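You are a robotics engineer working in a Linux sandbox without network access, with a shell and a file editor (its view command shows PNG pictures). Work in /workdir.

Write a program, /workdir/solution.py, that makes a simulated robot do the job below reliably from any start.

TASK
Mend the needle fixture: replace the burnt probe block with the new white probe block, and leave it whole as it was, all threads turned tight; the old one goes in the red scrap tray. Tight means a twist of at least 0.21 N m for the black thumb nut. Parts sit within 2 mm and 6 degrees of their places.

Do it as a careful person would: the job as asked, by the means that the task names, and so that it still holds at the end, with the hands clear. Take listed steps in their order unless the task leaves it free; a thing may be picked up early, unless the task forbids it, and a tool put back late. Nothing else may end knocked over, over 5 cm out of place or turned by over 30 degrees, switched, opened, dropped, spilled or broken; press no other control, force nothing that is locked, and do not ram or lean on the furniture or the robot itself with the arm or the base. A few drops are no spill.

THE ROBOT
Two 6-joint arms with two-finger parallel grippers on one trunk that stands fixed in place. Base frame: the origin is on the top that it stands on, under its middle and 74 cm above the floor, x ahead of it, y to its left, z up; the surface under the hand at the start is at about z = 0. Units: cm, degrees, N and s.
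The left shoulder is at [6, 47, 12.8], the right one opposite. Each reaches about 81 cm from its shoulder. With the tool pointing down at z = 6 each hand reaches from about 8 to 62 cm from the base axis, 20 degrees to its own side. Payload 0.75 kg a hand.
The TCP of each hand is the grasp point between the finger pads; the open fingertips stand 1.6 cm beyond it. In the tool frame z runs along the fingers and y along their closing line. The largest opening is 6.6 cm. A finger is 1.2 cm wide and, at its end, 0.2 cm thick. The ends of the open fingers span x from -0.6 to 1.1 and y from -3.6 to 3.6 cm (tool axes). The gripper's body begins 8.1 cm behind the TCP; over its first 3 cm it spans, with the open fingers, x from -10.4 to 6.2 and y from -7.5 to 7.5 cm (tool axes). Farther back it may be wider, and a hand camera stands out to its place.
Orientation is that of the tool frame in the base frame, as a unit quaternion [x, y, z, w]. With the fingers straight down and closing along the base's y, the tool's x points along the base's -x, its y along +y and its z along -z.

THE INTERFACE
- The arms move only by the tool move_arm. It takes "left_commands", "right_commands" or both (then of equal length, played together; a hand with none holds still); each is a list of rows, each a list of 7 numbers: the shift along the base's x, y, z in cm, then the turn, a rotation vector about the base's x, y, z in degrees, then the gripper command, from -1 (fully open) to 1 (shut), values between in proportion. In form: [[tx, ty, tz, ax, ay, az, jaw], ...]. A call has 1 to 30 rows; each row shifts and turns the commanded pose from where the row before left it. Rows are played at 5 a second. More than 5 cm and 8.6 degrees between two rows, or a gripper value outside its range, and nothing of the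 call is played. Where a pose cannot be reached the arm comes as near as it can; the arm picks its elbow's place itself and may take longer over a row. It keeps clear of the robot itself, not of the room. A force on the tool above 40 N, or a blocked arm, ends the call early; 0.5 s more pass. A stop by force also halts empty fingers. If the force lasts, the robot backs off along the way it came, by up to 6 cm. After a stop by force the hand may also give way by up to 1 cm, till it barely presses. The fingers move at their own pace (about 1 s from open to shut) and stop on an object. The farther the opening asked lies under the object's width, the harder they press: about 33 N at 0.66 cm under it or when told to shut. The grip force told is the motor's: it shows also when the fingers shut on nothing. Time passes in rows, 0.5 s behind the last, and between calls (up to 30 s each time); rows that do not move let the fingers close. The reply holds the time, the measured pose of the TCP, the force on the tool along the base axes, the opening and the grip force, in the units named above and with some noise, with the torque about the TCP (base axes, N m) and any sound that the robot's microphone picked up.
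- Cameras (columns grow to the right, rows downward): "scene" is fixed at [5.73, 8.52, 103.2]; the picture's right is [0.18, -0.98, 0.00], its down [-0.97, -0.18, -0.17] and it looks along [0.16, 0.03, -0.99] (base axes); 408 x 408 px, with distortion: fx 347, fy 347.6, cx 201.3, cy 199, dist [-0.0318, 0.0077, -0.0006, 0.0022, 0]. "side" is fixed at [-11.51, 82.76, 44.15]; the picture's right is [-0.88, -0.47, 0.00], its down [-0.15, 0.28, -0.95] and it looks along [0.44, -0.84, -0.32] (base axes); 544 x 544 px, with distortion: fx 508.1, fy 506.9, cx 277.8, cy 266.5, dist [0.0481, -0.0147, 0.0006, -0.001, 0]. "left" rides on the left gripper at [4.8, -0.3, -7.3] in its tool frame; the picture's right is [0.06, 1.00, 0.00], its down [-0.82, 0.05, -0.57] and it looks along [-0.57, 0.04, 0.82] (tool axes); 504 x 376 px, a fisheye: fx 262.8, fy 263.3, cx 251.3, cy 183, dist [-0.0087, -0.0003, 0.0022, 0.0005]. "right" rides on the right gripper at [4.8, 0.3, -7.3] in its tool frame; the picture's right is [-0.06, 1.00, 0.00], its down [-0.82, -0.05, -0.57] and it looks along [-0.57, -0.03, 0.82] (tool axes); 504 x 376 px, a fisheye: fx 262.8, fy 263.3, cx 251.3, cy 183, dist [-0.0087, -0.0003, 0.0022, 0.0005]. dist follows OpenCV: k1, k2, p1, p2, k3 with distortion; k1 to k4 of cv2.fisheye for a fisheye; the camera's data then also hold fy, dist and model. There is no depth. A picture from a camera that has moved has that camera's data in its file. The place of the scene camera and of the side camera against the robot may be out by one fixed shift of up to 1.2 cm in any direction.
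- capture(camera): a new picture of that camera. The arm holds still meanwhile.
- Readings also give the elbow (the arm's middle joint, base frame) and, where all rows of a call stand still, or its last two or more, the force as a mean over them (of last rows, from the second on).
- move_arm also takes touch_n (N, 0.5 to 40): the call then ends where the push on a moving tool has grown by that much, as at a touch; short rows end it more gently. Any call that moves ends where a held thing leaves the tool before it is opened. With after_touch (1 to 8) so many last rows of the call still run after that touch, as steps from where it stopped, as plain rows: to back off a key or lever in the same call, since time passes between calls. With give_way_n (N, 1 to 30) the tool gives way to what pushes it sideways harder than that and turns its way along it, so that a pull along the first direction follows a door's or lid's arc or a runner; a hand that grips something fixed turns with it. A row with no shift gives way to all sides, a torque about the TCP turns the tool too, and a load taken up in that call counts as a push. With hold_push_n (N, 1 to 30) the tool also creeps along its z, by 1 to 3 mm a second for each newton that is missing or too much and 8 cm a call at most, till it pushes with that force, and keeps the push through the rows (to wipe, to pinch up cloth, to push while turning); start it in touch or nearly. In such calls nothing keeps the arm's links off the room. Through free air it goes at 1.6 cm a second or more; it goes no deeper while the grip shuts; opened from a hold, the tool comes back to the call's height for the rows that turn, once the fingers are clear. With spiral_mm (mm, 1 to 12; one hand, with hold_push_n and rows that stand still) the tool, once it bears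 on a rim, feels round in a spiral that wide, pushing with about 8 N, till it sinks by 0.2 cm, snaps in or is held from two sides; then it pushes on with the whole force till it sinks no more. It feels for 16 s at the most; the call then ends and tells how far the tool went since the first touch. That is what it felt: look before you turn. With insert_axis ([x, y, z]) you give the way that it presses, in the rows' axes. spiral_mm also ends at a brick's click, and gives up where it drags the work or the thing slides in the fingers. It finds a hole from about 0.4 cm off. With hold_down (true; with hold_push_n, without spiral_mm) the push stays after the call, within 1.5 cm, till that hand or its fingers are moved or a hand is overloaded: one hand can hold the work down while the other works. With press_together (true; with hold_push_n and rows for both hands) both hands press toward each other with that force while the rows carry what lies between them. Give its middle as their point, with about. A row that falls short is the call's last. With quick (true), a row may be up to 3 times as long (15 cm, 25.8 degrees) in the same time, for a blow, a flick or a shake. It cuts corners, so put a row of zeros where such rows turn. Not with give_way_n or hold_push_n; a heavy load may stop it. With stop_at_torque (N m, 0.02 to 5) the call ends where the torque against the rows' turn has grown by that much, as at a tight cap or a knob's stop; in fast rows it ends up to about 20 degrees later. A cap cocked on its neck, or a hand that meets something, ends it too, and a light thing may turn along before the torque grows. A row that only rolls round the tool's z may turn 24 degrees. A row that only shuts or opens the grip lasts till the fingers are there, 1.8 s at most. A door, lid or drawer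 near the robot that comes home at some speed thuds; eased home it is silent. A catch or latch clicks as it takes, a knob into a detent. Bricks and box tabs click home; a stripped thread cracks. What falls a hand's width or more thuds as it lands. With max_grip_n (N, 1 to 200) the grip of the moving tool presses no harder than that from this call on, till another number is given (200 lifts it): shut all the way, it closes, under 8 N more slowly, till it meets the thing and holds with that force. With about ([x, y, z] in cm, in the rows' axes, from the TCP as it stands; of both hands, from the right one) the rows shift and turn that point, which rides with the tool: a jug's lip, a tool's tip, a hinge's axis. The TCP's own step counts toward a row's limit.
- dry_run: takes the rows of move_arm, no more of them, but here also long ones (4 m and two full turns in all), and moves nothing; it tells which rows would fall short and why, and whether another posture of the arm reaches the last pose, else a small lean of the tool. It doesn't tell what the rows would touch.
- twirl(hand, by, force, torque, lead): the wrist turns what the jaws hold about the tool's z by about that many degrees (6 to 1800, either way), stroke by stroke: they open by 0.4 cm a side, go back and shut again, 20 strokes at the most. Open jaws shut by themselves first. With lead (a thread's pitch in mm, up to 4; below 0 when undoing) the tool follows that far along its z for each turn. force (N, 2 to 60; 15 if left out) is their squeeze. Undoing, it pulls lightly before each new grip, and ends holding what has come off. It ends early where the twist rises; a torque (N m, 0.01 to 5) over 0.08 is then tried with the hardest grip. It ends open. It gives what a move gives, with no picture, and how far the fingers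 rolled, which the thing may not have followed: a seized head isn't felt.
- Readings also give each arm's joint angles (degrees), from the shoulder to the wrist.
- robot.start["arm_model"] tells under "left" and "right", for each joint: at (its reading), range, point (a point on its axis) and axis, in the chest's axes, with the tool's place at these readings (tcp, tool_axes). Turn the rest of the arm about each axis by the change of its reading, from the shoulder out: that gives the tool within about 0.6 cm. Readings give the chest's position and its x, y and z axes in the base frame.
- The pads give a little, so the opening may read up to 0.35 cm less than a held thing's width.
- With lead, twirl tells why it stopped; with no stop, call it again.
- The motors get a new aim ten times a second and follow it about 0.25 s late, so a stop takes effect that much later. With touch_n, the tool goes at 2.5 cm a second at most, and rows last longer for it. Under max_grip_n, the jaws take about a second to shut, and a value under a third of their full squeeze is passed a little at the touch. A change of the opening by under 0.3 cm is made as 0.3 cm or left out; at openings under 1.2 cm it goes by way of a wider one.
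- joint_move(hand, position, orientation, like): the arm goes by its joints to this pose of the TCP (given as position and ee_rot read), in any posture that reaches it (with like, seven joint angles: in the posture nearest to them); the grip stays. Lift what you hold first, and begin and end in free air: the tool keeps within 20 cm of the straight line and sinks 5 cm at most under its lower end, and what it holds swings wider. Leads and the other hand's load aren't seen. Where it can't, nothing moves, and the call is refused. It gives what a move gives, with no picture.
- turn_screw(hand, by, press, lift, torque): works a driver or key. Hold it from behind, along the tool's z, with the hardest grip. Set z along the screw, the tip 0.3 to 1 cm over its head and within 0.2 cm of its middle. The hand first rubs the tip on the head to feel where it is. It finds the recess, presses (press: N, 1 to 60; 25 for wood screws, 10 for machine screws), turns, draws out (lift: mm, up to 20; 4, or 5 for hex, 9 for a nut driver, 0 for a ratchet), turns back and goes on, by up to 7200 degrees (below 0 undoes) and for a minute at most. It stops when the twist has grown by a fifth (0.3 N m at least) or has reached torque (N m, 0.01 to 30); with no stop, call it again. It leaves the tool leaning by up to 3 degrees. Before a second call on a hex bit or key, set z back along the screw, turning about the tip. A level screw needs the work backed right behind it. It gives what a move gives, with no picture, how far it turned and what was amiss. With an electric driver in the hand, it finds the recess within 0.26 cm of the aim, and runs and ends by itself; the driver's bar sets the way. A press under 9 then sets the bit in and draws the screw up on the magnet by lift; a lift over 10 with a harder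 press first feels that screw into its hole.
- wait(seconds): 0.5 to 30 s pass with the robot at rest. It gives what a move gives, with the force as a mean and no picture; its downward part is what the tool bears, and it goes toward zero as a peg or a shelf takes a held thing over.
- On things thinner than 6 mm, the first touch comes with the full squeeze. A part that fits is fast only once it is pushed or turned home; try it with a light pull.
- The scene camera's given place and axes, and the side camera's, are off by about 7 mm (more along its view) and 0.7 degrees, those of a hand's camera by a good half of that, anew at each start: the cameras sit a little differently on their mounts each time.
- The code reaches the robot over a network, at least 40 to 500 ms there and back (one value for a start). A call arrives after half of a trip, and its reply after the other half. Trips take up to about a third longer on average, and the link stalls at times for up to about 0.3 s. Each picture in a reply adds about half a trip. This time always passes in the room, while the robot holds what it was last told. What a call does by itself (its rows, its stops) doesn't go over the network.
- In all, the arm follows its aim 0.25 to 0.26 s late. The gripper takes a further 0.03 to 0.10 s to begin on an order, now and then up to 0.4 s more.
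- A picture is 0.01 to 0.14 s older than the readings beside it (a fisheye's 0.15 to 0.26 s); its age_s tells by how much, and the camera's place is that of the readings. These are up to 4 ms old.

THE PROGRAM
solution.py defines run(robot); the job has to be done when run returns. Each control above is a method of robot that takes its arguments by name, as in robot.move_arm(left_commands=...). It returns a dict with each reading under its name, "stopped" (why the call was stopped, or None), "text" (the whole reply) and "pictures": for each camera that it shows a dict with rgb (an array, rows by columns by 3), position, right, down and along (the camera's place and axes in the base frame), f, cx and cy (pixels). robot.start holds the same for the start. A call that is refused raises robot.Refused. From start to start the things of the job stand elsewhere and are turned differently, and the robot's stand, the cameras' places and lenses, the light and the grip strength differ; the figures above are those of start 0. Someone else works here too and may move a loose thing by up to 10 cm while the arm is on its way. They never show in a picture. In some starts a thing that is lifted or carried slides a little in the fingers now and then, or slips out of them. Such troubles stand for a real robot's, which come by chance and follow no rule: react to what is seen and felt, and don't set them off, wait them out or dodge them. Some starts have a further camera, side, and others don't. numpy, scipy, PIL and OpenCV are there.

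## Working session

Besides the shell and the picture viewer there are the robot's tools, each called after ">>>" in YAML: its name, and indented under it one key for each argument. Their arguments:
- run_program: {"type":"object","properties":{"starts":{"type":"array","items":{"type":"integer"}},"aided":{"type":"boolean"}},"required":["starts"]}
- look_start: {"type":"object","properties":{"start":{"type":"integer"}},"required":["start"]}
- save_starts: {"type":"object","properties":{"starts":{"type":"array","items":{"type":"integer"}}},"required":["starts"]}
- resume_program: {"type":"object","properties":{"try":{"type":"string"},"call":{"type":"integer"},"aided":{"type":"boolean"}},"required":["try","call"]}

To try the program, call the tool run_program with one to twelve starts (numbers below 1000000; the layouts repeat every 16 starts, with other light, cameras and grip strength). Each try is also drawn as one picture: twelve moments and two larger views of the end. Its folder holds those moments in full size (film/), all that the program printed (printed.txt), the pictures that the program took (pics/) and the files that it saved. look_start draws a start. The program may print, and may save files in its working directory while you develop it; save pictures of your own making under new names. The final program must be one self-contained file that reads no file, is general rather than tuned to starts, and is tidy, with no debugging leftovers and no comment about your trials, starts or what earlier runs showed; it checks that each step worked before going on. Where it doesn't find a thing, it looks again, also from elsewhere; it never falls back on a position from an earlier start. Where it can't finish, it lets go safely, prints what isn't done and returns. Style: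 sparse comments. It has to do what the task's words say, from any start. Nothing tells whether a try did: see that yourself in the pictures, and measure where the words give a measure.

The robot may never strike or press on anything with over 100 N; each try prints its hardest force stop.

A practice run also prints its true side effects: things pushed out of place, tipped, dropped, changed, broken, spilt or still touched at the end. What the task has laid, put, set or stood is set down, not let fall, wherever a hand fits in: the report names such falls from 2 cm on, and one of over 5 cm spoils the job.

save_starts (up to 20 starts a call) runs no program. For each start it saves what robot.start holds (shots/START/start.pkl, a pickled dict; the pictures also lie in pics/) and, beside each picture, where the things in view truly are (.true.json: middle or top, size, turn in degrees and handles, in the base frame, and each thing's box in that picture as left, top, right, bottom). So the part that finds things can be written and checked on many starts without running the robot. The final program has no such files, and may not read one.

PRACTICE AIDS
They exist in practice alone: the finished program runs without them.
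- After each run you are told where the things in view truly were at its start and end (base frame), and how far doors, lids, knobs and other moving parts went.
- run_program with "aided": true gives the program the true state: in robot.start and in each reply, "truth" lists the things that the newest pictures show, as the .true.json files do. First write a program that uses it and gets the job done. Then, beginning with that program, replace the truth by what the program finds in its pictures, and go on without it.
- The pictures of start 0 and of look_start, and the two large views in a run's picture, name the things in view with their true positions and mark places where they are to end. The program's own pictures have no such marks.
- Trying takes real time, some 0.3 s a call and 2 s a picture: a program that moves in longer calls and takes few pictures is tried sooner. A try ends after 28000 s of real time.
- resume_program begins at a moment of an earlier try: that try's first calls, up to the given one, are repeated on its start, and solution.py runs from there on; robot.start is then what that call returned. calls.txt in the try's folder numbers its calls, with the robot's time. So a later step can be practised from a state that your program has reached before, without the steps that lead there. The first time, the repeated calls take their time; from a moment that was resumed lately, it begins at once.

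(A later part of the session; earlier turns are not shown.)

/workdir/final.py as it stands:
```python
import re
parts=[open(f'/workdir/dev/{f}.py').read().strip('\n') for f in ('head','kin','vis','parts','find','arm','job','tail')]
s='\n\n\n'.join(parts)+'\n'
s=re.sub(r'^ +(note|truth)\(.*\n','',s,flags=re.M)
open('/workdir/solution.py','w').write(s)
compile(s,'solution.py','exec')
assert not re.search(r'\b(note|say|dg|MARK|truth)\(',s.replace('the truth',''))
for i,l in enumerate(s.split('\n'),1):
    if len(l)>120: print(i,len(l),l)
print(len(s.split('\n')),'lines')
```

View /workdir/tmp/a.png

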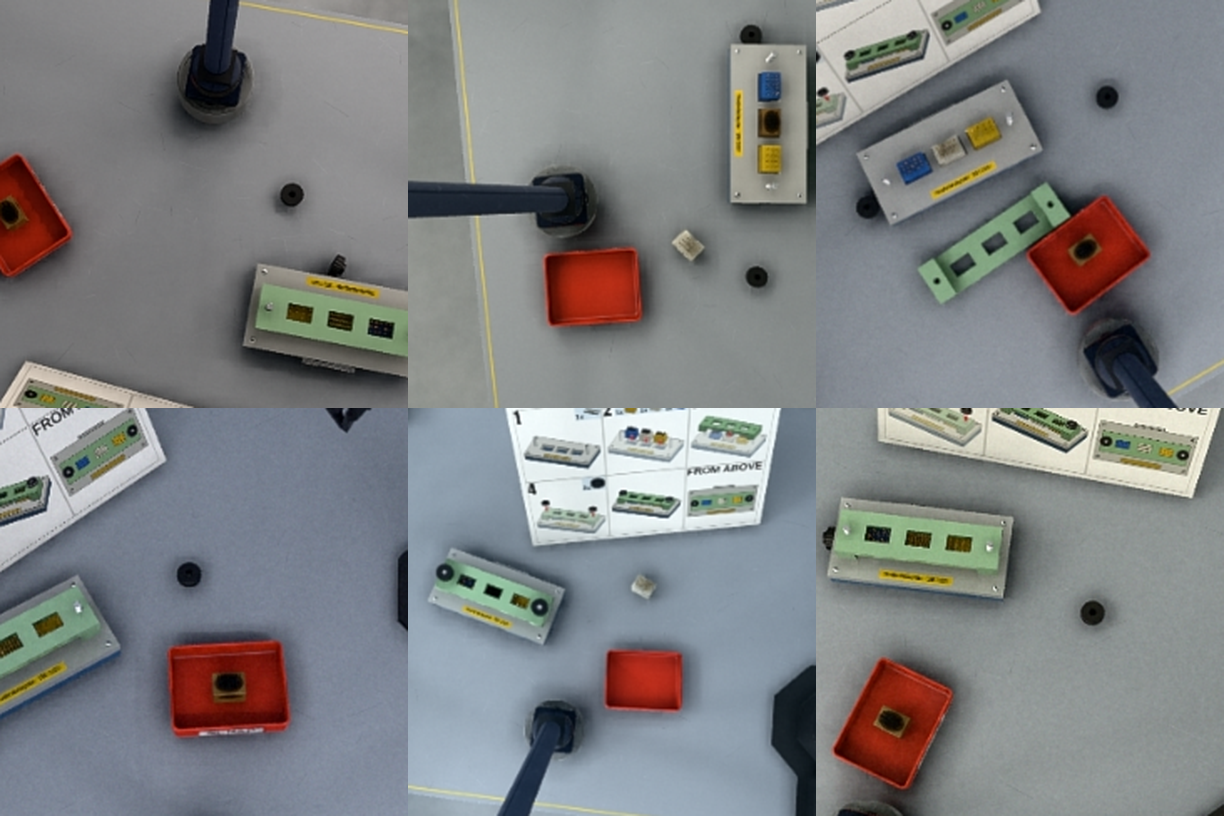

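```bash
cd /workdir && grep -v "learn\|\] see \|lift \[" runs/048_start226/notes.txt | grep -B7 -A9 "come down" | cut -c1-200; python3 tmp/scan.py 048 | cut -c1-150
```

```text
[363 531] held 44 0.80 [ 0.03 -0.02  0.1   0.   -0.   -0.  ]
[364 533] DROPPED thumb nut [30.74 16.42  8.92 88.8   0.39]
      truth needl[31.6, 3.8, 3.5]-90/0 white[31.2, 3.8, 3.9]90/0 green[31.2, 3.8, 4.3]-90/0 black[30.4, 16.6, 0.8]-63/0 black[28.1, -17.0, 0.8]-109/0 burnt[13.4, -5.8, 2.5]-22/0
[368 536] SNAG test slip
      truth needl[31.6, 3.8, 3.5]-90/0 white[31.2, 3.8, 3.9]90/0 green[31.2, 3.8, 4.3]-90/0 black[30.4, 16.6, 0.8]-63/0 black[28.1, -17.0, 0.8]-109/0 burnt[13.4, -5.8, 2.5]-22/0
[373 542] small thumb nut 65 0.96 [ 30.75  16.34  -0.06 -91.28   0.16]
[375 543] small thumb nut 64 0.94 [ 30.75  16.39  -0.05 -91.28   0.1 ]
[377 547] SNAG the hand has come down on something
      truth needl[31.6, 3.8, 3.5]-90/0 white[31.2, 3.8, 3.9]90/0 green[31.3, 3.7, 4.3]-90/0 black[30.4, 16.6, 0.8]-63/0 black[28.1, -17.0, 0.8]-109/0 burnt[13.4, -5.8, 2.5]-22/0
[381 552] small thumb nut 63 0.93 [ 30.77  16.37  -0.05 -91.28   0.17]
[385 557] small thumb nut 67 0.99 [ 30.83  16.52   0.07 -91.28   0.29]
[387 558] small thumb nut 55 0.83 [ 30.8   16.51   0.05 -91.28   0.52]
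[390 561] held 45 0.85 [-0.07 -0.01 -0.05  0.   -0.   -0.  ]
[392 568] tipped 0.76 1.00
[392 568] held 54 1.00 [-0.19 -0.01  0.17 -0.   -7.17  0.  ]
[394 570] held 52 0.96 [-0.19 -0.01  0.17 -0.   -7.17  0.  ]
[394 570] line up 0.04 1.59 [ 0.02 -0.04 -0.16  0.15 -0.03  0.  ]
048_start224 fz (np.float64(18.6), 324) put the p side (9.1, 4) find the  tilt (0, 512) {'nee': (0.0, 0), 'red': (0.0, 0)} [] ['test slip', 'test slip
048_start225 fz (np.float64(13.7), 260) fit the w side (9.7, 4) find the  tilt (0, 540) {'nee': (0.0, 0), 'red': (0.0, 0)} [] ['test slip', 'test slip
048_start226 fz (np.float64(17.6), 164) undo a nu side (12.2, 377) tighten a tilt (0, 533) {'nee': (0.3, 0), 'red': (0.0, 0)} [(95, 'thud', 'undo a nu
048_start227 fz (np.float64(16.7), 170) undo a nu side (9.5, 304) lift the  tilt (0, 349) {'nee': (0.1, 0), 'red': (0.0, 0)} [(98, 'thud', 'undo a nu'
048_start228 fz (np.float64(16.9), 250) lift the  side (10.9, 456) put the p tilt (0, 482) {'nee': (0.0, -1), 'red': (6.0, 28)} [(97, 'thud', 'undo a 
048_start229 fz (np.float64(16.2), 164) undo a nu side (10.6, 228) scrap the tilt (0, 506) {'nee': (0.0, 0), 'red': (0.0, 0)} [] ['test slip', 'test s
048_start230 fz (np.float64(19.2), 355) put the p side (19.8, 441) tighten a tilt (0, 472) {'nee': (0.0, 0), 'red': (0.0, 0)} [] ['test slip', 'test s
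048_start231 fz (np.float64(17.3), 167) undo a nu side (9.8, 4) find the  tilt (0, 491) {'nee': (0.0, 0), 'red': (0.0, 0)} [(351, 'thud', 'tighten a')
```

```bash
cd /workdir && python3 final.py && cp solution.py tmp/final_c.py && md5sum solution.py && diff tmp/final_b.py solution.py | grep '^>' | cut -c3- | head -90
```

```text
1859 lines
fdcc7bfb8bb6d83f28e5056cf53bfc33  solution.py
import copy

# the strip of the plate between its windows and its edge
RAIL_Y, RAIL_WIDTH = 1.85, 1.6
        self.barred = []
            if self.force[2] > 12 and self.pose[2, 3] > goal[2, 3] + 0.3:
                self.barred.append(goal)
                raise Snag('the hand has come down on something')
        self.state, self.pose, self.home = 'seated', None, None
        self.turn = self.aside = 0.0
    def gripped(self, turn, aside):
        """The part as gripped another way: with the hand turned or, for the plate, aside on one of its rails."""
        other = copy.copy(self)
        other.turn, other.aside = turn, aside
        return other

    def hand_pose(self, rise=0.0):
        return downward([0, self.aside, self.hold + rise], self.turn)

    def endwise(self):
        return not self.round and abs(np.sin(self.turn)) > 0.5
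    def width(self):
        """The opening that the fingers read when they grip it."""
        return RAIL_WIDTH if self.aside else self.across + 2 * (self.size[0] - self.size[1]) * self.endwise()
    def gape(self):
        return min(OPENING, self.width() + (1.2 if self.round or self.aside else 1.5))
        guess, pivot = inv(arm.mount) @ arm.in_hand, part.hand_pose(-1)[:3, 3]
        part.state, part.aside, last = 'lost', 0.0, part.pose
        hand = apply(part.hand_pose(), hand_points(part.gape() + 0.6))
        """The best grip for taking a part off the table, with the hand's opening and pose; None if out of reach."""
        if part is self.plate:
            grips = [(part.turn + turn, aside) for turn in turns(360, 180) for aside in (0, RAIL_Y, -RAIL_Y)]
        elif part.round:
            grips = [(heading(arm.pose) - yaw_of(part.pose) + turn, 0) for turn in turns(360, 30)]
        else:
            grips = [(part.turn + turn, 0) for turn in turns(360, 90)]
        options, boxes = [], self.obstacles(part)
        for turn, aside in grips:
            trial = part.gripped(turn, aside)
            T, gape = part.pose @ trial.hand_pose(), trial.gape()
            play = (gape - trial.width()) / 2 - 0.35
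            cost += 6 * trial.endwise() + 20 * (part is self.plate and turn != part.turn)
            cost += 4 * bool(aside) + 2 * (aside != part.aside)
            cost += 12 * sum(np.linalg.norm(gap(T, B) * [1, 1, 0, 0, 0, 2]) < 0.9 for B in arm.barred)
                options.append((cost, turn, aside, min(OPENING, gape + 0.7 * (space > 1 and not aside)), T))
        self.arm.held, self.arm.in_hand = part, inv(part.hand_pose())
            part.turn, part.aside, opening, goal = grasp
            elif miss > 0.8 and stage == 2:
                arm.move(raised(arm.pose, stages[1][0]), 0.7)
                stage = 1
        for _ in range(3):
            if not (part.aside or part is self.new and (part.endwise() or lean(arm.in_hand) > 10)):
                return
        raise Snag(f'the {part.name} is not gripped squarely')
        goal = self.free_spot(part, [self.arm]) @ part.hand_pose()
            arm.settle(self.fixture @ part.seat @ part.hand_pose(rise), 0.1, 0.2, 1, 4)
```

>>> run_program:
  starts: [232,233,234,235,236,237,238,239,240,241,242,247]

```text
start 232: the program ran to its end; ended at 691 s after 411 calls; force stops 0; side effects: none; picture: runs/049_start232/film.png
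truly, at the start (base frame, cm): needle fixture middle [35.8, 15.1, 3.5], turned -102.0 degrees; blue probe block middle [36.5, 20.1, 3.9], turned -102.0 degrees; white probe block middle [20.4, -5.5, 2.1], turned -49.0 degrees; yellow probe block middle [34.3, 10.3, 3.9], turned -102.0 degrees; green guide plate middle [35.4, 15.2, 4.3], turned -102.0 degrees; black thumb nut middle [37.3, 23.8, 6.4], turned -102.0 degrees; black thumb nut middle [33.5, 6.6, 6.4], turned -102.0 degrees; burnt probe block middle [35.4, 15.2, 3.9], turned -102.0 degrees; red scrap tray top [15.8, 8.2, 0.4], turned 94.0 degrees; red scrap tray middle [15.8, 8.2, 1.4], turned 94.0 degrees; fixture leaflet middle [56.9, 6.4, 13.3], turned -85.0 degrees; needle bin middle [63.5, 57.0, 3.0], turned -90.0 degrees
truly, at the end (base frame, cm): needle fixture middle [35.4, 15.2, 3.5], turned -102.0 degrees; blue probe block middle [36.1, 20.2, 3.9], turned -102.0 degrees; white probe block middle [35.0, 15.3, 3.9], turned -102.0 degrees; yellow probe block middle [34.0, 10.4, 3.9], turned -102.0 degrees; green guide plate middle [35.2, 15.3, 4.3], turned -102.0 degrees; black thumb nut middle [37.0, 23.9, 6.4], turned 88.0 degrees; black thumb nut middle [33.2, 6.7, 6.4], turned -117.0 degrees; burnt probe block middle [15.6, 8.4, 2.5], turned -85.0 degrees; red scrap tray top [15.8, 8.2, 0.4], turned 94.0 degrees; red scrap tray middle [15.8, 8.2, 1.4], turned 94.0 degrees; needle bin middle [63.5, 57.0, 3.0], turned -90.0 degrees
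nut tightened to 0.37 N m as read
nut tightened to 0.39 N m as read
The fixture is mended.

start 233: the program ran to its end; ended at 772 s after 473 calls; force stops 0; side effects: none; picture: runs/049_start233/film.png
truly, at the start (base frame, cm): needle fixture middle [27.1, 15.4, 3.5], turned -56.0 degrees; blue probe block middle [24.0, 19.4, 3.9], turned -56.0 degrees; white probe block middle [27.7, -7.4, 2.1], turned -104.0 degrees; yellow probe block middle [29.6, 11.1, 3.9], turned -56.0 degrees; green guide plate middle [26.8, 15.2, 4.3], turned -56.0 degrees; black thumb nut middle [21.9, 22.5, 6.4], turned -56.0 degrees; black thumb nut middle [31.8, 7.9, 6.4], turned -56.0 degrees; burnt probe block middle [26.8, 15.2, 3.9], turned -56.0 degrees; red scrap tray top [15.5, -12.6, 0.4], turned -141.0 degrees; fixture leaflet middle [51.7, 8.4, 13.3], turned -94.0 degrees; red scrap tray middle [15.5, -12.6, 1.4], turned -141.0 degrees
truly, at the end (base frame, cm): needle fixture middle [27.0, 15.6, 3.5], turned -56.0 degrees; blue probe block middle [23.9, 19.5, 3.9], turned -56.0 degrees; white probe block middle [26.7, 15.4, 3.9], turned -56.0 degrees; yellow probe block middle [29.5, 11.2, 3.9], turned -56.0 degrees; green guide plate middle [26.7, 15.3, 4.3], turned -56.0 degrees; black thumb nut middle [21.8, 22.7, 6.4], turned 158.0 degrees; black thumb nut middle [31.6, 8.0, 6.4], turned -78.0 degrees; burnt probe block middle [15.5, -13.0, 2.5], turned -51.0 degrees; red scrap tray top [15.5, -12.6, 0.4], turned -141.0 degrees; needle bin middle [58.5, 57.0, 3.0], turned -90.0 degrees; red scrap tray middle [15.5, -12.6, 1.4], turned -141.0 degrees; fixture leaflet middle [51.7, 8.4, 13.3], turned -94.0 degrees
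nut tightened to 0.37 N m as read
nut tightened to 0.39 N m as read
The fixture is mended.

start 234: the program ran to its end; ended at 756 s after 461 calls; force stops 0; side effects: none; picture: runs/049_start234/film.png
truly, at the start (base frame, cm): needle fixture middle [35.7, 10.3, 3.5], turned -92.0 degrees; blue probe block middle [35.6, 15.3, 3.9], turned -92.0 degrees; white probe block middle [11.8, -27.7, 2.1], turned -170.0 degrees; yellow probe block middle [35.2, 5.3, 3.9], turned -92.0 degrees; green guide plate middle [35.4, 10.3, 4.3], turned -92.0 degrees; black thumb nut middle [35.8, 19.1, 6.4], turned -92.0 degrees; black thumb nut middle [35.0, 1.5, 6.4], turned -92.0 degrees; burnt probe block middle [35.4, 10.3, 3.9], turned -92.0 degrees; red scrap tray top [26.7, -16.2, 0.4], turned -9.0 degrees; red scrap tray middle [26.7, -16.2, 1.4], turned -9.0 degrees; fixture leaflet middle [55.0, 4.6, 13.3], turned -85.0 degrees
truly, at the end (base frame, cm): needle fixture middle [35.7, 10.4, 3.5], turned -93.0 degrees; blue probe block middle [35.5, 15.4, 3.9], turned -93.0 degrees; white probe block middle [35.3, 10.4, 3.9], turned 87.0 degrees; yellow probe block middle [35.1, 5.4, 3.9], turned -93.0 degrees; green guide plate middle [35.3, 10.3, 4.3], turned -93.0 degrees; black thumb nut middle [35.7, 19.2, 6.4], turned 77.0 degrees; black thumb nut middle [34.9, 1.6, 6.4], turned -58.0 degrees; burnt probe block middle [26.5, -16.5, 2.5], turned -99.0 degrees; red scrap tray top [26.7, -16.2, 0.4], turned -9.0 degrees; red scrap tray middle [26.7, -16.2, 1.4], turned -9.0 degrees; needle bin middle [63.5, 47.0, 3.0], turned -90.0 degrees
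nut tightened to 0.44 N m as read
nut tightened to 0.40 N m as read
The fixture is mended.

start 235: the program ran to its end; ended at 781 s after 423 calls; force stops 0; side effects: none; picture: runs/049_start235/film.png
truly, at the start (base frame, cm): needle fixture middle [33.7, 22.3, 3.5], turned -120.0 degrees; blue probe block middle [35.9, 26.8, 3.9], turned -120.0 degrees; white probe block middle [23.5, -8.8, 2.1], turned -4.0 degrees; yellow probe block middle [30.9, 18.2, 3.9], turned -120.0 degrees; green guide plate middle [33.4, 22.5, 4.3], turned -120.0 degrees; black thumb nut middle [37.9, 30.1, 6.4], turned -120.0 degrees; black thumb nut middle [29.0, 14.9, 6.4], turned -120.0 degrees; burnt probe block middle [33.4, 22.5, 3.9], turned -120.0 degrees; red scrap tray top [31.3, 1.0, 0.4], turned -10.0 degrees; red scrap tray middle [31.3, 1.0, 1.4], turned -10.0 degrees; needle bin middle [63.5, 57.0, 3.0], turned -90.0 degrees; fixture leaflet middle [59.5, 3.6, 13.3], turned -84.0 degrees
truly, at the end (base frame, cm): needle fixture middle [33.6, 22.6, 3.5], turned -120.0 degrees; blue probe block middle [35.7, 27.1, 3.9], turned -120.0 degrees; white probe block middle [33.3, 22.8, 3.9], turned -120.0 degrees; yellow probe block middle [30.8, 18.4, 3.9], turned -120.0 degrees; green guide plate middle [33.2, 22.7, 4.3], turned -120.0 degrees; black thumb nut middle [37.6, 30.4, 6.4], turned -171.0 degrees; black thumb nut middle [28.9, 15.1, 6.4], turned -128.0 degrees; burnt probe block middle [31.4, 1.0, 2.5], turned -99.0 degrees; red scrap tray top [31.3, 1.0, 0.4], turned -10.0 degrees; needle bin middle [63.5, 57.0, 3.0], turned -90.0 degrees
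the white block is out of reach
nut tightened to 0.45 N m as read
nut tightened to 0.41 N m as read
The fixture is mended.

start 236: the program ran to its end; ended at 671 s after 384 calls; force stops 0; side effects: none; picture: runs/049_start236/film.png
truly, at the start (base frame, cm): needle fixture middle [38.0, 10.9, 3.5], turned -80.0 degrees; blue probe block middle [36.8, 15.7, 3.9], turned -80.0 degrees; white probe block middle [25.2, -6.4, 2.1], turned 119.0 degrees; yellow probe block middle [38.5, 5.9, 3.9], turned -80.0 degrees; green guide plate middle [37.7, 10.8, 4.3], turned -80.0 degrees; black thumb nut middle [36.2, 19.5, 6.4], turned -80.0 degrees; black thumb nut middle [39.2, 2.1, 6.4], turned -80.0 degrees; burnt probe block middle [37.7, 10.8, 3.9], turned -80.0 degrees; red scrap tray top [19.5, 12.5, 0.4], turned 60.0 degrees; red scrap tray middle [19.5, 12.5, 1.4], turned 60.0 degrees; fixture leaflet middle [60.1, -2.8, 13.3], turned -85.0 degrees
truly, at the end (base frame, cm): needle fixture middle [37.8, 10.9, 3.5], turned -83.0 degrees; blue probe block middle [36.8, 15.8, 3.9], turned -83.0 degrees; white probe block middle [37.4, 10.9, 3.9], turned 97.0 degrees; yellow probe block middle [38.1, 5.9, 3.9], turned -83.0 degrees; green guide plate middle [37.4, 10.9, 4.3], turned -83.0 degrees; black thumb nut middle [36.3, 19.6, 6.4], turned 83.0 degrees; black thumb nut middle [38.6, 2.1, 6.4], turned -97.0 degrees; burnt probe block middle [19.5, 12.8, 2.5], turned -120.0 degrees; red scrap tray top [19.5, 12.4, 0.4], turned 60.0 degrees; red scrap tray middle [19.5, 12.4, 1.4], turned 60.0 degrees; needle bin middle [63.5, 57.0, 3.0], turned -90.0 degrees
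nut tightened to 0.38 N m as read
nut tightened to 0.38 N m as read
The fixture is mended.

start 237: the program ran to its end; ended at 738 s after 458 calls; force stops 0; side effects: none; picture: runs/049_start237/film.png
truly, at the start (base frame, cm): needle fixture middle [28.4, 8.3, 3.5], turned -135.0 degrees; blue probe block middle [31.7, 12.1, 3.9], turned -135.0 degrees; white probe block middle [17.3, -24.1, 2.1], turned -89.0 degrees; yellow probe block middle [24.5, 5.1, 3.9], turned -135.0 degrees; green guide plate middle [28.1, 8.6, 4.3], turned -135.0 degrees; black thumb nut middle [34.4, 14.8, 6.4], turned -135.0 degrees; black thumb nut middle [21.8, 2.4, 6.4], turned -135.0 degrees; burnt probe block middle [28.1, 8.6, 3.9], turned -135.0 degrees; red scrap tray top [34.5, -15.7, 0.4], turned 95.0 degrees; red scrap tray middle [34.5, -15.7, 1.4], turned 95.0 degrees; fixture leaflet middle [53.7, -0.3, 13.3], turned -93.0 degrees
truly, at the end (base frame, cm): needle fixture middle [28.3, 8.4, 3.5], turned -135.0 degrees; blue probe block middle [31.6, 12.2, 3.9], turned -135.0 degrees; white probe block middle [28.1, 8.6, 3.9], turned -135.0 degrees; yellow probe block middle [24.5, 5.1, 3.9], turned -135.0 degrees; green guide plate middle [28.1, 8.6, 4.3], turned -135.0 degrees; black thumb nut middle [34.3, 14.9, 6.4], turned 104.0 degrees; black thumb nut middle [21.8, 2.5, 6.4], turned 172.0 degrees; burnt probe block middle [34.4, -16.0, 2.5], turned -84.0 degrees; red scrap tray top [34.5, -15.7, 0.4], turned 95.0 degrees; red scrap tray middle [34.5, -15.7, 1.4], turned 95.0 degrees; needle bin middle [58.5, 47.0, 3.0], turned -90.0 degrees
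nut tightened to 0.41 N m as read
nut tightened to 0.40 N m as read
The fixture is mended.

start 238: the program ran to its end; ended at 787 s after 440 calls; force stops 0; side effects: none; picture: runs/049_start238/film.png
truly, at the start (base frame, cm): needle fixture middle [28.9, 15.3, 3.5], turned -131.0 degrees; blue probe block middle [31.9, 19.3, 3.9], turned -131.0 degrees; white probe block middle [26.5, -18.7, 2.1], turned -132.0 degrees; yellow probe block middle [25.4, 11.7, 3.9], turned -131.0 degrees; green guide plate middle [28.7, 15.5, 4.3], turned -131.0 degrees; black thumb nut middle [34.4, 22.2, 6.4], turned -131.0 degrees; black thumb nut middle [22.9, 8.8, 6.4], turned -131.0 degrees; burnt probe block middle [28.7, 15.5, 3.9], turned -131.0 degrees; red scrap tray top [10.3, -16.3, 0.4], turned 69.0 degrees; fixture leaflet middle [53.6, 4.3, 13.3], turned -84.0 degrees; red scrap tray middle [10.3, -16.3, 1.4], turned 69.0 degrees
truly, at the end (base frame, cm): needle fixture middle [28.4, 15.8, 3.5], turned -129.0 degrees; blue probe block middle [31.2, 19.9, 3.9], turned -129.0 degrees; white probe block middle [28.1, 16.0, 3.9], turned -129.0 degrees; yellow probe block middle [25.0, 12.1, 3.9], turned -129.0 degrees; green guide plate middle [28.0, 16.0, 4.3], turned -129.0 degrees; black thumb nut middle [33.6, 22.9, 6.4], turned 173.0 degrees; black thumb nut middle [22.6, 9.1, 6.4], turned 166.0 degrees; burnt probe block middle [10.4, -16.5, 2.5], turned -111.0 degrees; red scrap tray top [10.3, -16.3, 0.4], turned 69.0 degrees; red scrap tray middle [10.3, -16.3, 1.4], turned 69.0 degrees; needle bin middle [58.5, 57.0, 3.0], turned -90.0 degrees
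nut tightened to 0.38 N m as read
nut tightened to 0.44 N m as read
The fixture is mended.

start 239: the program ran to its end; ended at 747 s after 393 calls; force stops 0; side effects: none; picture: runs/049_start239/film.png
truly, at the start (base frame, cm): needle fixture middle [34.4, -3.1, 3.5], turned -94.0 degrees; blue probe block middle [34.3, 2.0, 3.9], turned -94.0 degrees; white probe block middle [4.7, -11.4, 2.1], turned -160.0 degrees; yellow probe block middle [33.7, -8.0, 3.9], turned -94.0 degrees; green guide plate middle [34.0, -3.0, 4.3], turned -94.0 degrees; black thumb nut middle [34.6, 5.8, 6.4], turned -94.0 degrees; black thumb nut middle [33.5, -11.8, 6.4], turned -94.0 degrees; burnt probe block middle [34.0, -3.0, 3.9], turned -94.0 degrees; red scrap tray top [17.8, -6.1, 0.4], turned -121.0 degrees; fixture leaflet middle [60.7, -2.9, 13.3], turned -89.0 degrees; red scrap tray middle [17.8, -6.1, 1.4], turned -121.0 degrees
truly, at the end (base frame, cm): needle fixture middle [34.1, -3.0, 3.5], turned -93.0 degrees; blue probe block middle [34.0, 2.0, 3.9], turned -93.0 degrees; white probe block middle [33.7, -3.0, 3.9], turned -93.0 degrees; yellow probe block middle [33.4, -8.0, 3.9], turned -93.0 degrees; green guide plate middle [33.7, -2.9, 4.3], turned -93.0 degrees; black thumb nut middle [34.2, 5.8, 6.4], turned 42.0 degrees; black thumb nut middle [33.2, -11.8, 6.4], turned 39.0 degrees; burnt probe block middle [17.7, -6.0, 2.5], turned -122.0 degrees; red scrap tray top [17.9, -6.1, 0.4], turned -121.0 degrees; needle bin middle [63.5, 42.0, 3.0], turned -90.0 degrees; red scrap tray middle [17.9, -6.1, 1.4], turned -121.0 degrees
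nut tightened to 0.37 N m as read
nut tightened to 0.40 N m as read
The fixture is mended.

start 240: the program ran to its end; ended at 803 s after 435 calls; force stops 0; side effects: none; picture: runs/049_start240/film.png
truly, at the start (base frame, cm): needle fixture middle [28.0, 20.5, 3.5], turned -90.0 degrees; blue probe block middle [27.7, 25.5, 3.9], turned -90.0 degrees; white probe block middle [20.7, 0.4, 2.1], turned -17.0 degrees; yellow probe block middle [27.7, 15.5, 3.9], turned -90.0 degrees; green guide plate middle [27.7, 20.5, 4.3], turned -90.0 degrees; black thumb nut middle [27.7, 29.3, 6.4], turned -90.0 degrees; black thumb nut middle [27.7, 11.7, 6.4], turned -90.0 degrees; burnt probe block middle [27.7, 20.5, 3.9], turned -90.0 degrees; red scrap tray top [21.9, -22.4, 0.4], turned -136.0 degrees; fixture leaflet middle [51.0, 3.0, 13.3], turned -94.0 degrees; red scrap tray middle [21.9, -22.4, 1.4], turned -136.0 degrees
truly, at the end (base frame, cm): needle fixture middle [27.6, 20.5, 3.5], turned -90.0 degrees; blue probe block middle [27.3, 25.5, 3.9], turned -90.0 degrees; white probe block middle [27.3, 20.5, 3.9], turned -90.0 degrees; yellow probe block middle [27.2, 15.5, 3.9], turned -90.0 degrees; green guide plate middle [27.2, 20.5, 4.3], turned -90.0 degrees; black thumb nut middle [27.3, 29.3, 6.4], turned -179.0 degrees; black thumb nut middle [27.2, 11.7, 6.4], turned 31.0 degrees; burnt probe block middle [21.8, -22.9, 2.5], turned -136.0 degrees; red scrap tray top [21.9, -22.4, 0.4], turned -136.0 degrees; red scrap tray middle [21.9, -22.4, 1.4], turned -136.0 degrees; needle bin middle [58.5, 57.0, 3.0], turned -90.0 degrees
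nut tightened to 0.38 N m as read
nut tightened to 0.40 N m as read
The fixture is mended.

start 241: the program ran to its end; ended at 791 s after 440 calls; force stops 0; side effects: none; picture: runs/049_start241/film.png
truly, at the start (base frame, cm): needle fixture middle [35.0, 8.2, 3.5], turned -101.0 degrees; blue probe block middle [35.5, 13.2, 3.9], turned -101.0 degrees; white probe block middle [13.5, -23.6, 2.1], turned -180.0 degrees; yellow probe block middle [33.7, 3.4, 3.9], turned -101.0 degrees; green guide plate middle [34.6, 8.3, 4.3], turned -101.0 degrees; black thumb nut middle [36.2, 16.9, 6.4], turned -101.0 degrees; black thumb nut middle [33.0, -0.4, 6.4], turned -101.0 degrees; burnt probe block middle [34.6, 8.3, 3.9], turned -101.0 degrees; red scrap tray top [17.7, -8.1, 0.4], turned -162.0 degrees; red scrap tray middle [17.7, -8.1, 1.4], turned -162.0 degrees; fixture leaflet middle [59.4, -4.6, 13.3], turned -90.0 degrees
truly, at the end (base frame, cm): needle fixture middle [34.8, 8.3, 3.5], turned -100.0 degrees; blue probe block middle [35.3, 13.3, 3.9], turned -100.0 degrees; white probe block middle [34.5, 8.4, 3.9], turned 80.0 degrees; yellow probe block middle [33.6, 3.5, 3.9], turned -100.0 degrees; green guide plate middle [34.4, 8.3, 4.3], turned -100.0 degrees; black thumb nut middle [36.0, 17.0, 6.4], turned 76.0 degrees; black thumb nut middle [32.9, -0.3, 6.4], turned -84.0 degrees; burnt probe block middle [17.6, -8.4, 2.5], turned -72.0 degrees; red scrap tray top [17.7, -8.1, 0.4], turned -162.0 degrees; needle bin middle [63.5, 52.0, 3.0], turned -90.0 degrees; red scrap tray middle [17.7, -8.1, 1.4], turned -162.0 degrees
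nut tightened to 0.44 N m as read
nut tightened to 0.45 N m as read
The fixture is mended.

start 242: the program ran to its end; ended at 828 s after 438 calls; force stops 0; side effects: none; picture: runs/049_start242/film.png
truly, at the start (base frame, cm): needle fixture middle [31.6, 3.8, 3.5], turned -90.0 degrees; blue probe block middle [31.3, 8.8, 3.9], turned -90.0 degrees; white probe block middle [24.2, -23.4, 2.1], turned 140.0 degrees; yellow probe block middle [31.3, -1.2, 3.9], turned -90.0 degrees; green guide plate middle [31.3, 3.8, 4.3], turned -90.0 degrees; black thumb nut middle [31.3, 12.6, 6.4], turned -90.0 degrees; black thumb nut middle [31.3, -5.0, 6.4], turned -90.0 degrees; burnt probe block middle [31.3, 3.8, 3.9], turned -90.0 degrees; red scrap tray top [13.7, -6.3, 0.4], turned -112.0 degrees; fixture leaflet middle [55.7, -12.8, 13.3], turned -106.0 degrees; red scrap tray middle [13.7, -6.3, 1.4], turned -112.0 degrees
truly, at the end (base frame, cm): needle fixture middle [31.5, 3.8, 3.5], turned -90.0 degrees; blue probe block middle [31.1, 8.8, 3.9], turned -90.0 degrees; white probe block middle [31.1, 3.9, 3.9], turned 90.0 degrees; yellow probe block middle [31.2, -1.2, 3.9], turned -90.0 degrees; green guide plate middle [31.1, 3.9, 4.3], turned -90.0 degrees; black thumb nut middle [31.1, 12.6, 6.4], turned 103.0 degrees; black thumb nut middle [31.2, -5.0, 6.4], turned 48.0 degrees; burnt probe block middle [13.6, -6.2, 2.5], turned -22.0 degrees; red scrap tray top [13.7, -6.3, 0.4], turned -112.0 degrees; needle bin middle [63.5, 42.0, 3.0], turned -90.0 degrees; fixture leaflet middle [55.7, -12.8, 13.3], turned -106.0 degrees; red scrap tray middle [13.7, -6.3, 1.4], turned -112.0 degrees
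nut tightened to 0.38 N m as read
nut tightened to 0.41 N m as read
The fixture is mended.

start 247: the program ran to its end; ended at 700 s after 432 calls; force stops 0; side effects: none; picture: runs/049_start247/film.png
truly, at the start (base frame, cm): needle fixture middle [36.6, 2.5, 3.5], turned -85.0 degrees; blue probe block middle [35.8, 7.4, 3.9], turned -85.0 degrees; white probe block middle [26.5, -13.2, 2.1], turned 135.0 degrees; yellow probe block middle [36.7, -2.5, 3.9], turned -85.0 degrees; green guide plate middle [36.3, 2.5, 4.3], turned -85.0 degrees; black thumb nut middle [35.4, 11.2, 6.4], turned -85.0 degrees; black thumb nut middle [37.1, -6.3, 6.4], turned -85.0 degrees; burnt probe block middle [36.3, 2.5, 3.9], turned -85.0 degrees; red scrap tray top [14.3, 0.5, 0.4], turned -13.0 degrees; fixture leaflet middle [60.1, -8.8, 13.3], turned -89.0 degrees; red scrap tray middle [14.3, 0.5, 1.4], turned -13.0 degrees
truly, at the end (base frame, cm): needle fixture middle [36.5, 2.4, 3.5], turned -86.0 degrees; blue probe block middle [35.8, 7.4, 3.9], turned -86.0 degrees; white probe block middle [36.1, 2.4, 3.9], turned -86.0 degrees; yellow probe block middle [36.6, -2.6, 3.9], turned -86.0 degrees; green guide plate middle [36.1, 2.5, 4.3], turned -86.0 degrees; black thumb nut middle [35.5, 11.2, 6.4], turned 98.0 degrees; black thumb nut middle [36.9, -6.4, 6.4], turned 41.0 degrees; burnt probe block middle [15.4, 0.6, 2.5], turned -103.0 degrees; red scrap tray top [14.3, 0.5, 0.4], turned -13.0 degrees; needle bin middle [63.5, 52.0, 3.0], turned -90.0 degrees
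the white block is not where it was
nut tightened to 0.49 N m as read
nut tightened to 0.44 N m as read
The fixture is mended.
```

>>> run_program:
  starts: [243,244,245,246]

```text
start 243: the program ran to its end; ended at 443 s after 287 calls; force stops 0; side effects: none; picture: runs/050_start243/film.png
truly, at the start (base frame, cm): needle fixture middle [30.1, 7.6, 3.5], turned -97.0 degrees; blue probe block middle [30.3, 12.6, 3.9], turned -97.0 degrees; white probe block middle [17.9, -17.5, 2.1], turned -36.0 degrees; yellow probe block middle [29.1, 2.6, 3.9], turned -97.0 degrees; green guide plate middle [29.7, 7.6, 4.3], turned -97.0 degrees; black thumb nut middle [30.8, 16.3, 6.4], turned -97.0 degrees; black thumb nut middle [28.7, -1.1, 6.4], turned -97.0 degrees; burnt probe block middle [29.7, 7.6, 3.9], turned -97.0 degrees; red scrap tray top [3.0, -12.2, 0.4], turned -2.0 degrees; fixture leaflet middle [51.0, 1.0, 13.3], turned -97.0 degrees; red scrap tray middle [3.0, -12.2, 1.4], turned -2.0 degrees
truly, at the end (base frame, cm): needle fixture middle [30.1, 7.6, 3.5], turned -97.0 degrees; blue probe block middle [30.3, 12.6, 3.9], turned -97.0 degrees; white probe block middle [17.7, -7.3, 2.1], turned -63.0 degrees; yellow probe block middle [29.1, 2.7, 3.9], turned -97.0 degrees; green guide plate middle [15.0, 17.7, 1.3], turned -97.0 degrees; black thumb nut middle [26.1, 29.5, 0.8], turned -127.0 degrees; black thumb nut middle [25.9, -13.1, 0.8], turned -115.0 degrees; burnt probe block middle [16.9, -15.0, 2.1], turned -96.0 degrees; red scrap tray top [3.0, -12.2, 0.4], turned -2.0 degrees; needle bin middle [58.5, 47.0, 3.0], turned -90.0 degrees; red scrap tray middle [3.0, -12.2, 1.4], turned -2.0 degrees
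the ends of the tray are not to be seen
the ends of the tray are not to be seen
the ends of the tray are not to be seen
the ends of the tray are not to be seen
the ends of the tray are not to be seen
the ends of the tray are not to be seen
Not done: scrap the burnt block, fit the white block, put the plate back, tighten a nut, tighten a nut

start 244: the program ran to its end; ended at 696 s after 432 calls; force stops 0; side effects: none; picture: runs/050_start244/film.png
truly, at the start (base frame, cm): needle fixture middle [33.9, 5.7, 3.5], turned -92.0 degrees; blue probe block middle [33.8, 10.7, 3.9], turned -92.0 degrees; white probe block middle [26.6, -15.9, 2.1], turned -54.0 degrees; yellow probe block middle [33.4, 0.8, 3.9], turned -92.0 degrees; green guide plate middle [33.6, 5.8, 4.3], turned -92.0 degrees; black thumb nut middle [34.0, 14.5, 6.4], turned -92.0 degrees; black thumb nut middle [33.2, -3.0, 6.4], turned -92.0 degrees; burnt probe block middle [33.6, 5.8, 3.9], turned -92.0 degrees; red scrap tray top [19.1, -2.9, 0.4], turned 69.0 degrees; fixture leaflet middle [53.8, 6.8, 13.3], turned -88.0 degrees; red scrap tray middle [19.1, -2.9, 1.4], turned 69.0 degrees
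truly, at the end (base frame, cm): needle fixture middle [33.7, 5.7, 3.5], turned -93.0 degrees; blue probe block middle [33.7, 10.7, 3.9], turned -93.0 degrees; white probe block middle [33.4, 5.7, 3.9], turned -94.0 degrees; yellow probe block middle [33.1, 0.7, 3.9], turned -93.0 degrees; green guide plate middle [33.4, 5.7, 4.3], turned -94.0 degrees; black thumb nut middle [33.9, 14.5, 6.4], turned 72.0 degrees; black thumb nut middle [32.9, -3.1, 6.4], turned 62.0 degrees; burnt probe block middle [19.3, -3.0, 2.5], turned -111.0 degrees; red scrap tray top [19.1, -2.9, 0.4], turned 69.0 degrees; needle bin middle [63.5, 47.0, 3.0], turned -90.0 degrees; red scrap tray middle [19.1, -2.9, 1.4], turned 69.0 degrees; fixture leaflet middle [53.8, 6.8, 13.3], turned -88.0 degrees
nut tightened to 0.43 N m as read
nut tightened to 0.43 N m as read
The fixture is mended.

start 245: the program ran to its end; ended at 706 s after 436 calls; force stops 0; side effects: none; picture: runs/050_start245/film.png
truly, at the start (base frame, cm): needle fixture middle [34.2, 1.5, 3.5], turned -98.0 degrees; blue probe block middle [34.5, 6.5, 3.9], turned -98.0 degrees; white probe block middle [32.5, -21.9, 2.1], turned 46.0 degrees; yellow probe block middle [33.1, -3.4, 3.9], turned -98.0 degrees; green guide plate middle [33.8, 1.5, 4.3], turned -98.0 degrees; black thumb nut middle [35.0, 10.3, 6.4], turned -98.0 degrees; black thumb nut middle [32.6, -7.2, 6.4], turned -98.0 degrees; burnt probe block middle [33.8, 1.5, 3.9], turned -98.0 degrees; red scrap tray top [15.9, -15.3, 0.4], turned -125.0 degrees; fixture leaflet middle [54.7, -8.0, 13.3], turned -89.0 degrees; red scrap tray middle [15.9, -15.3, 1.4], turned -125.0 degrees
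truly, at the end (base frame, cm): needle fixture middle [34.0, 1.6, 3.5], turned -97.0 degrees; blue probe block middle [34.2, 6.6, 3.9], turned -97.0 degrees; white probe block middle [33.7, 1.6, 3.9], turned 83.0 degrees; yellow probe block middle [33.1, -3.3, 3.9], turned -97.0 degrees; green guide plate middle [33.6, 1.6, 4.3], turned -97.0 degrees; black thumb nut middle [34.7, 10.4, 6.4], turned 101.0 degrees; black thumb nut middle [32.6, -7.1, 6.4], turned 45.0 degrees; burnt probe block middle [16.0, -15.8, 2.5], turned -36.0 degrees; red scrap tray top [15.9, -15.3, 0.4], turned -125.0 degrees; needle bin middle [58.5, 42.0, 3.0], turned -90.0 degrees; red scrap tray middle [15.9, -15.3, 1.4], turned -125.0 degrees; fixture leaflet middle [54.7, -8.0, 13.3], turned -89.0 degrees
nut tightened to 0.39 N m as read
nut tightened to 0.41 N m as read
The fixture is mended.

start 246: the program ran to its end; ended at 750 s after 454 calls; force stops 0; side effects: none; picture: runs/050_start246/film.png
truly, at the start (base frame, cm): needle fixture middle [22.2, 13.4, 3.5], turned -104.0 degrees; blue probe block middle [23.0, 18.3, 3.9], turned -104.0 degrees; white probe block middle [26.6, -12.3, 2.1], turned 66.0 degrees; yellow probe block middle [20.6, 8.6, 3.9], turned -104.0 degrees; green guide plate middle [21.8, 13.5, 4.3], turned -104.0 degrees; black thumb nut middle [23.9, 22.0, 6.4], turned -104.0 degrees; black thumb nut middle [19.8, 4.9, 6.4], turned -104.0 degrees; burnt probe block middle [21.8, 13.5, 3.9], turned -104.0 degrees; red scrap tray top [10.0, -13.9, 0.4], turned 94.0 degrees; fixture leaflet middle [46.1, -9.8, 13.3], turned -78.0 degrees; red scrap tray middle [10.0, -13.9, 1.4], turned 94.0 degrees; needle bin middle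 [58.5, 47.0, 3.0], turned -90.0 degrees
truly, at the end (base frame, cm): needle fixture middle [21.9, 13.6, 3.5], turned -102.0 degrees; blue probe block middle [22.6, 18.5, 3.9], turned -102.0 degrees; white probe block middle [21.5, 13.7, 3.9], turned 78.0 degrees; yellow probe block middle [20.5, 8.8, 3.9], turned -102.0 degrees; green guide plate middle [21.6, 13.6, 4.3], turned -102.0 degrees; black thumb nut middle [23.4, 22.3, 6.4], turned 151.0 degrees; black thumb nut middle [19.7, 5.1, 6.4], turned -133.0 degrees; burnt probe block middle [9.5, -14.2, 2.5], turned -175.0 degrees; red scrap tray top [10.0, -13.9, 0.4], turned 94.0 degrees; needle bin middle [58.5, 47.0, 3.0], turned -90.0 degrees; fixture leaflet middle [46.1, -9.8, 13.3], turned -78.0 degrees; red scrap tray middle [10.0, -13.9, 1.4], turned 94.0 degrees
nut tightened to 0.37 N m as read
nut tightened to 0.37 N m as read
The fixture is mended.
```

View /workdir/runs/049_start247/film.png

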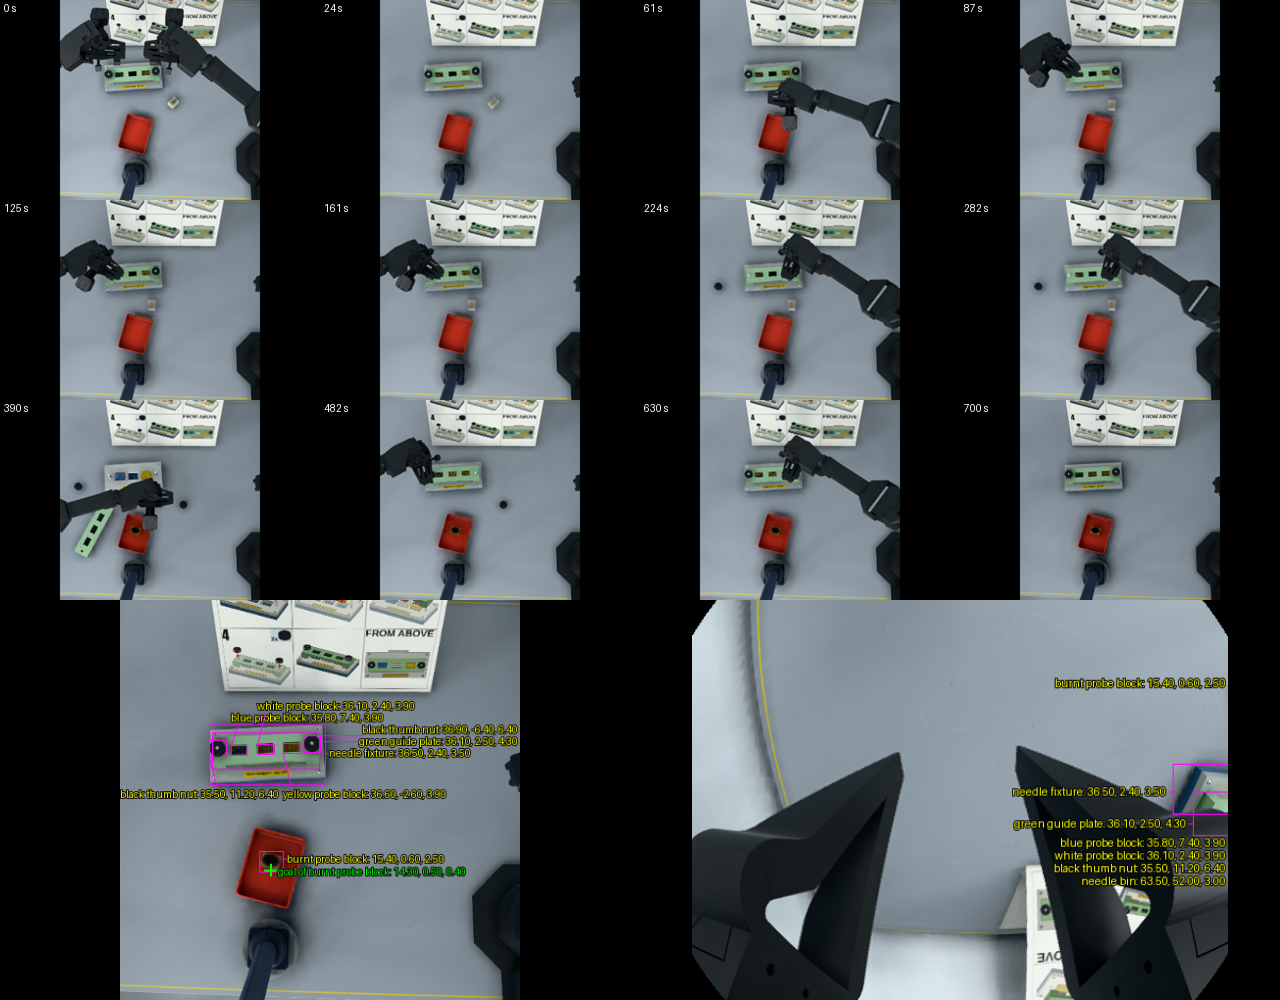

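```bash
cd /workdir; ls runs | tail -5; cat runs/050_start243/printed.txt; cat runs/050_start243/calls.txt | tail -70; ls runs/050_start243/pics
```

```text
049_start247
050_start243
050_start244
050_start245
050_start246
the ends of the tray are not to be seen
the ends of the tray are not to be seen
the ends of the tray are not to be seen
the ends of the tray are not to be seen
the ends of the tray are not to be seen
the ends of the tray are not to be seen
Not done: scrap the burnt block, fit the white block, put the plate back, tighten a nut, tighten a nut
218 358.3 s move_arm
219 359.4 s move_arm
220 360.6 s move_arm
221 361.8 s move_arm
222 361.8 s capture
223 363.1 s move_arm
224 365.5 s move_arm
225 365.5 s capture
226 367.4 s move_arm
227 367.4 s capture
228 368.8 s move_arm
229 369.9 s move_arm
230 371.1 s move_arm
231 372.2 s move_arm
232 372.3 s capture
233 373.6 s move_arm
234 374.8 s move_arm
235 376.2 s move_arm
236 377.6 s move_arm
237 379.0 s move_arm
238 380.3 s move_arm
239 380.4 s capture
240 383.7 s move_arm
241 383.8 s capture
242 385.0 s move_arm
243 386.4 s move_arm
244 387.7 s move_arm
245 388.9 s move_arm
246 390.1 s move_arm
247 391.4 s move_arm
248 392.6 s move_arm
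249 393.9 s move_arm
250 395.1 s move_arm
251 395.1 s capture
252 399.6 s move_arm
253 400.8 s move_arm
254 405.4 s move_arm
255 405.4 s capture
256 407.2 s move_arm
257 407.2 s capture
258 408.8 s move_arm
259 408.8 s capture
260 410.3 s move_arm
261 411.7 s move_arm
262 411.8 s capture
263 414.1 s move_arm
264 414.2 s capture
265 415.6 s move_arm
266 415.6 s capture
267 417.2 s move_arm
268 417.2 s capture
269 418.8 s move_arm
270 418.8 s capture
271 420.3 s move_arm
272 420.4 s capture
273 421.9 s move_arm
274 421.9 s capture
275 424.8 s move_arm
276 426.1 s move_arm
277 427.7 s move_arm
278 429.3 s move_arm
279 430.8 s move_arm
280 432.0 s move_arm
281 433.1 s move_arm
282 434.5 s move_arm
283 435.9 s move_arm
284 437.0 s move_arm
285 438.2 s move_arm
286 439.4 s move_arm
287 442.8 s move_arm
000_left.json
000_left.png
000_right.json
000_right.png
000_scene.json
000_scene.png
000_side.json
000_side.png
004_scene.json
004_scene.png
007_right.json
007_right.png
009_right.json
009_right.png
012_right.json
012_right.png
016_left.json
016_left.png
018_left.json
018_left.png
023_right.json
023_right.png
028_right.json
028_right.png
034_right.json
034_right.png
038_right.json
038_right.png
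041_right.json
041_right.png
044_right.json
044_right.png
056_right.json
056_right.png
062_left.json
062_left.png
064_left.json
064_left.png
065_left.json
065_left.png
072_left.json
072_left.png
081_left.json
081_left.png
090_left.json
090_left.png
098_left.json
098_left.png
105_left.json
105_left.png
115_left.json
115_left.png
123_left.json
123_left.png
130_left.json
130_left.png
138_left.json
138_left.png
140_left.json
140_left.png
148_left.json
148_left.png
153_right.json
153_right.png
155_right.json
155_right.png
156_right.json
156_right.png
164_right.json
164_right.png
171_right.json
171_right.png
179_right.json
179_right.png
186_right.json
186_right.png
193_right.json
193_right.png
201_right.json
201_right.png
208_right.json
208_right.png
215_right.json
215_right.png
217_right.json
217_right.png
226_right.json
226_right.png
231_left.json
231_left.png
233_left.json
233_left.png
235_left.json
235_left.png
248_left.json
248_left.png
250_left.json
250_left.png
259_left.json
259_left.png
262_left.json
262_left.png
265_left.json
265_left.png
270_left.json
270_left.png
277_left.json
277_left.png
279_left.json
279_left.png
290_left.json
290_left.png
294_right.json
294_right.png
296_right.json
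296_right.png
299_right.json
299_right.png
302_right.json
302_right.png
304_right.json
304_right.png
306_right.json
306_right.png
308_right.json
308_right.png
310_right.json
310_right.png
312_right.json
312_right.png
314_right.json
314_right.png
```

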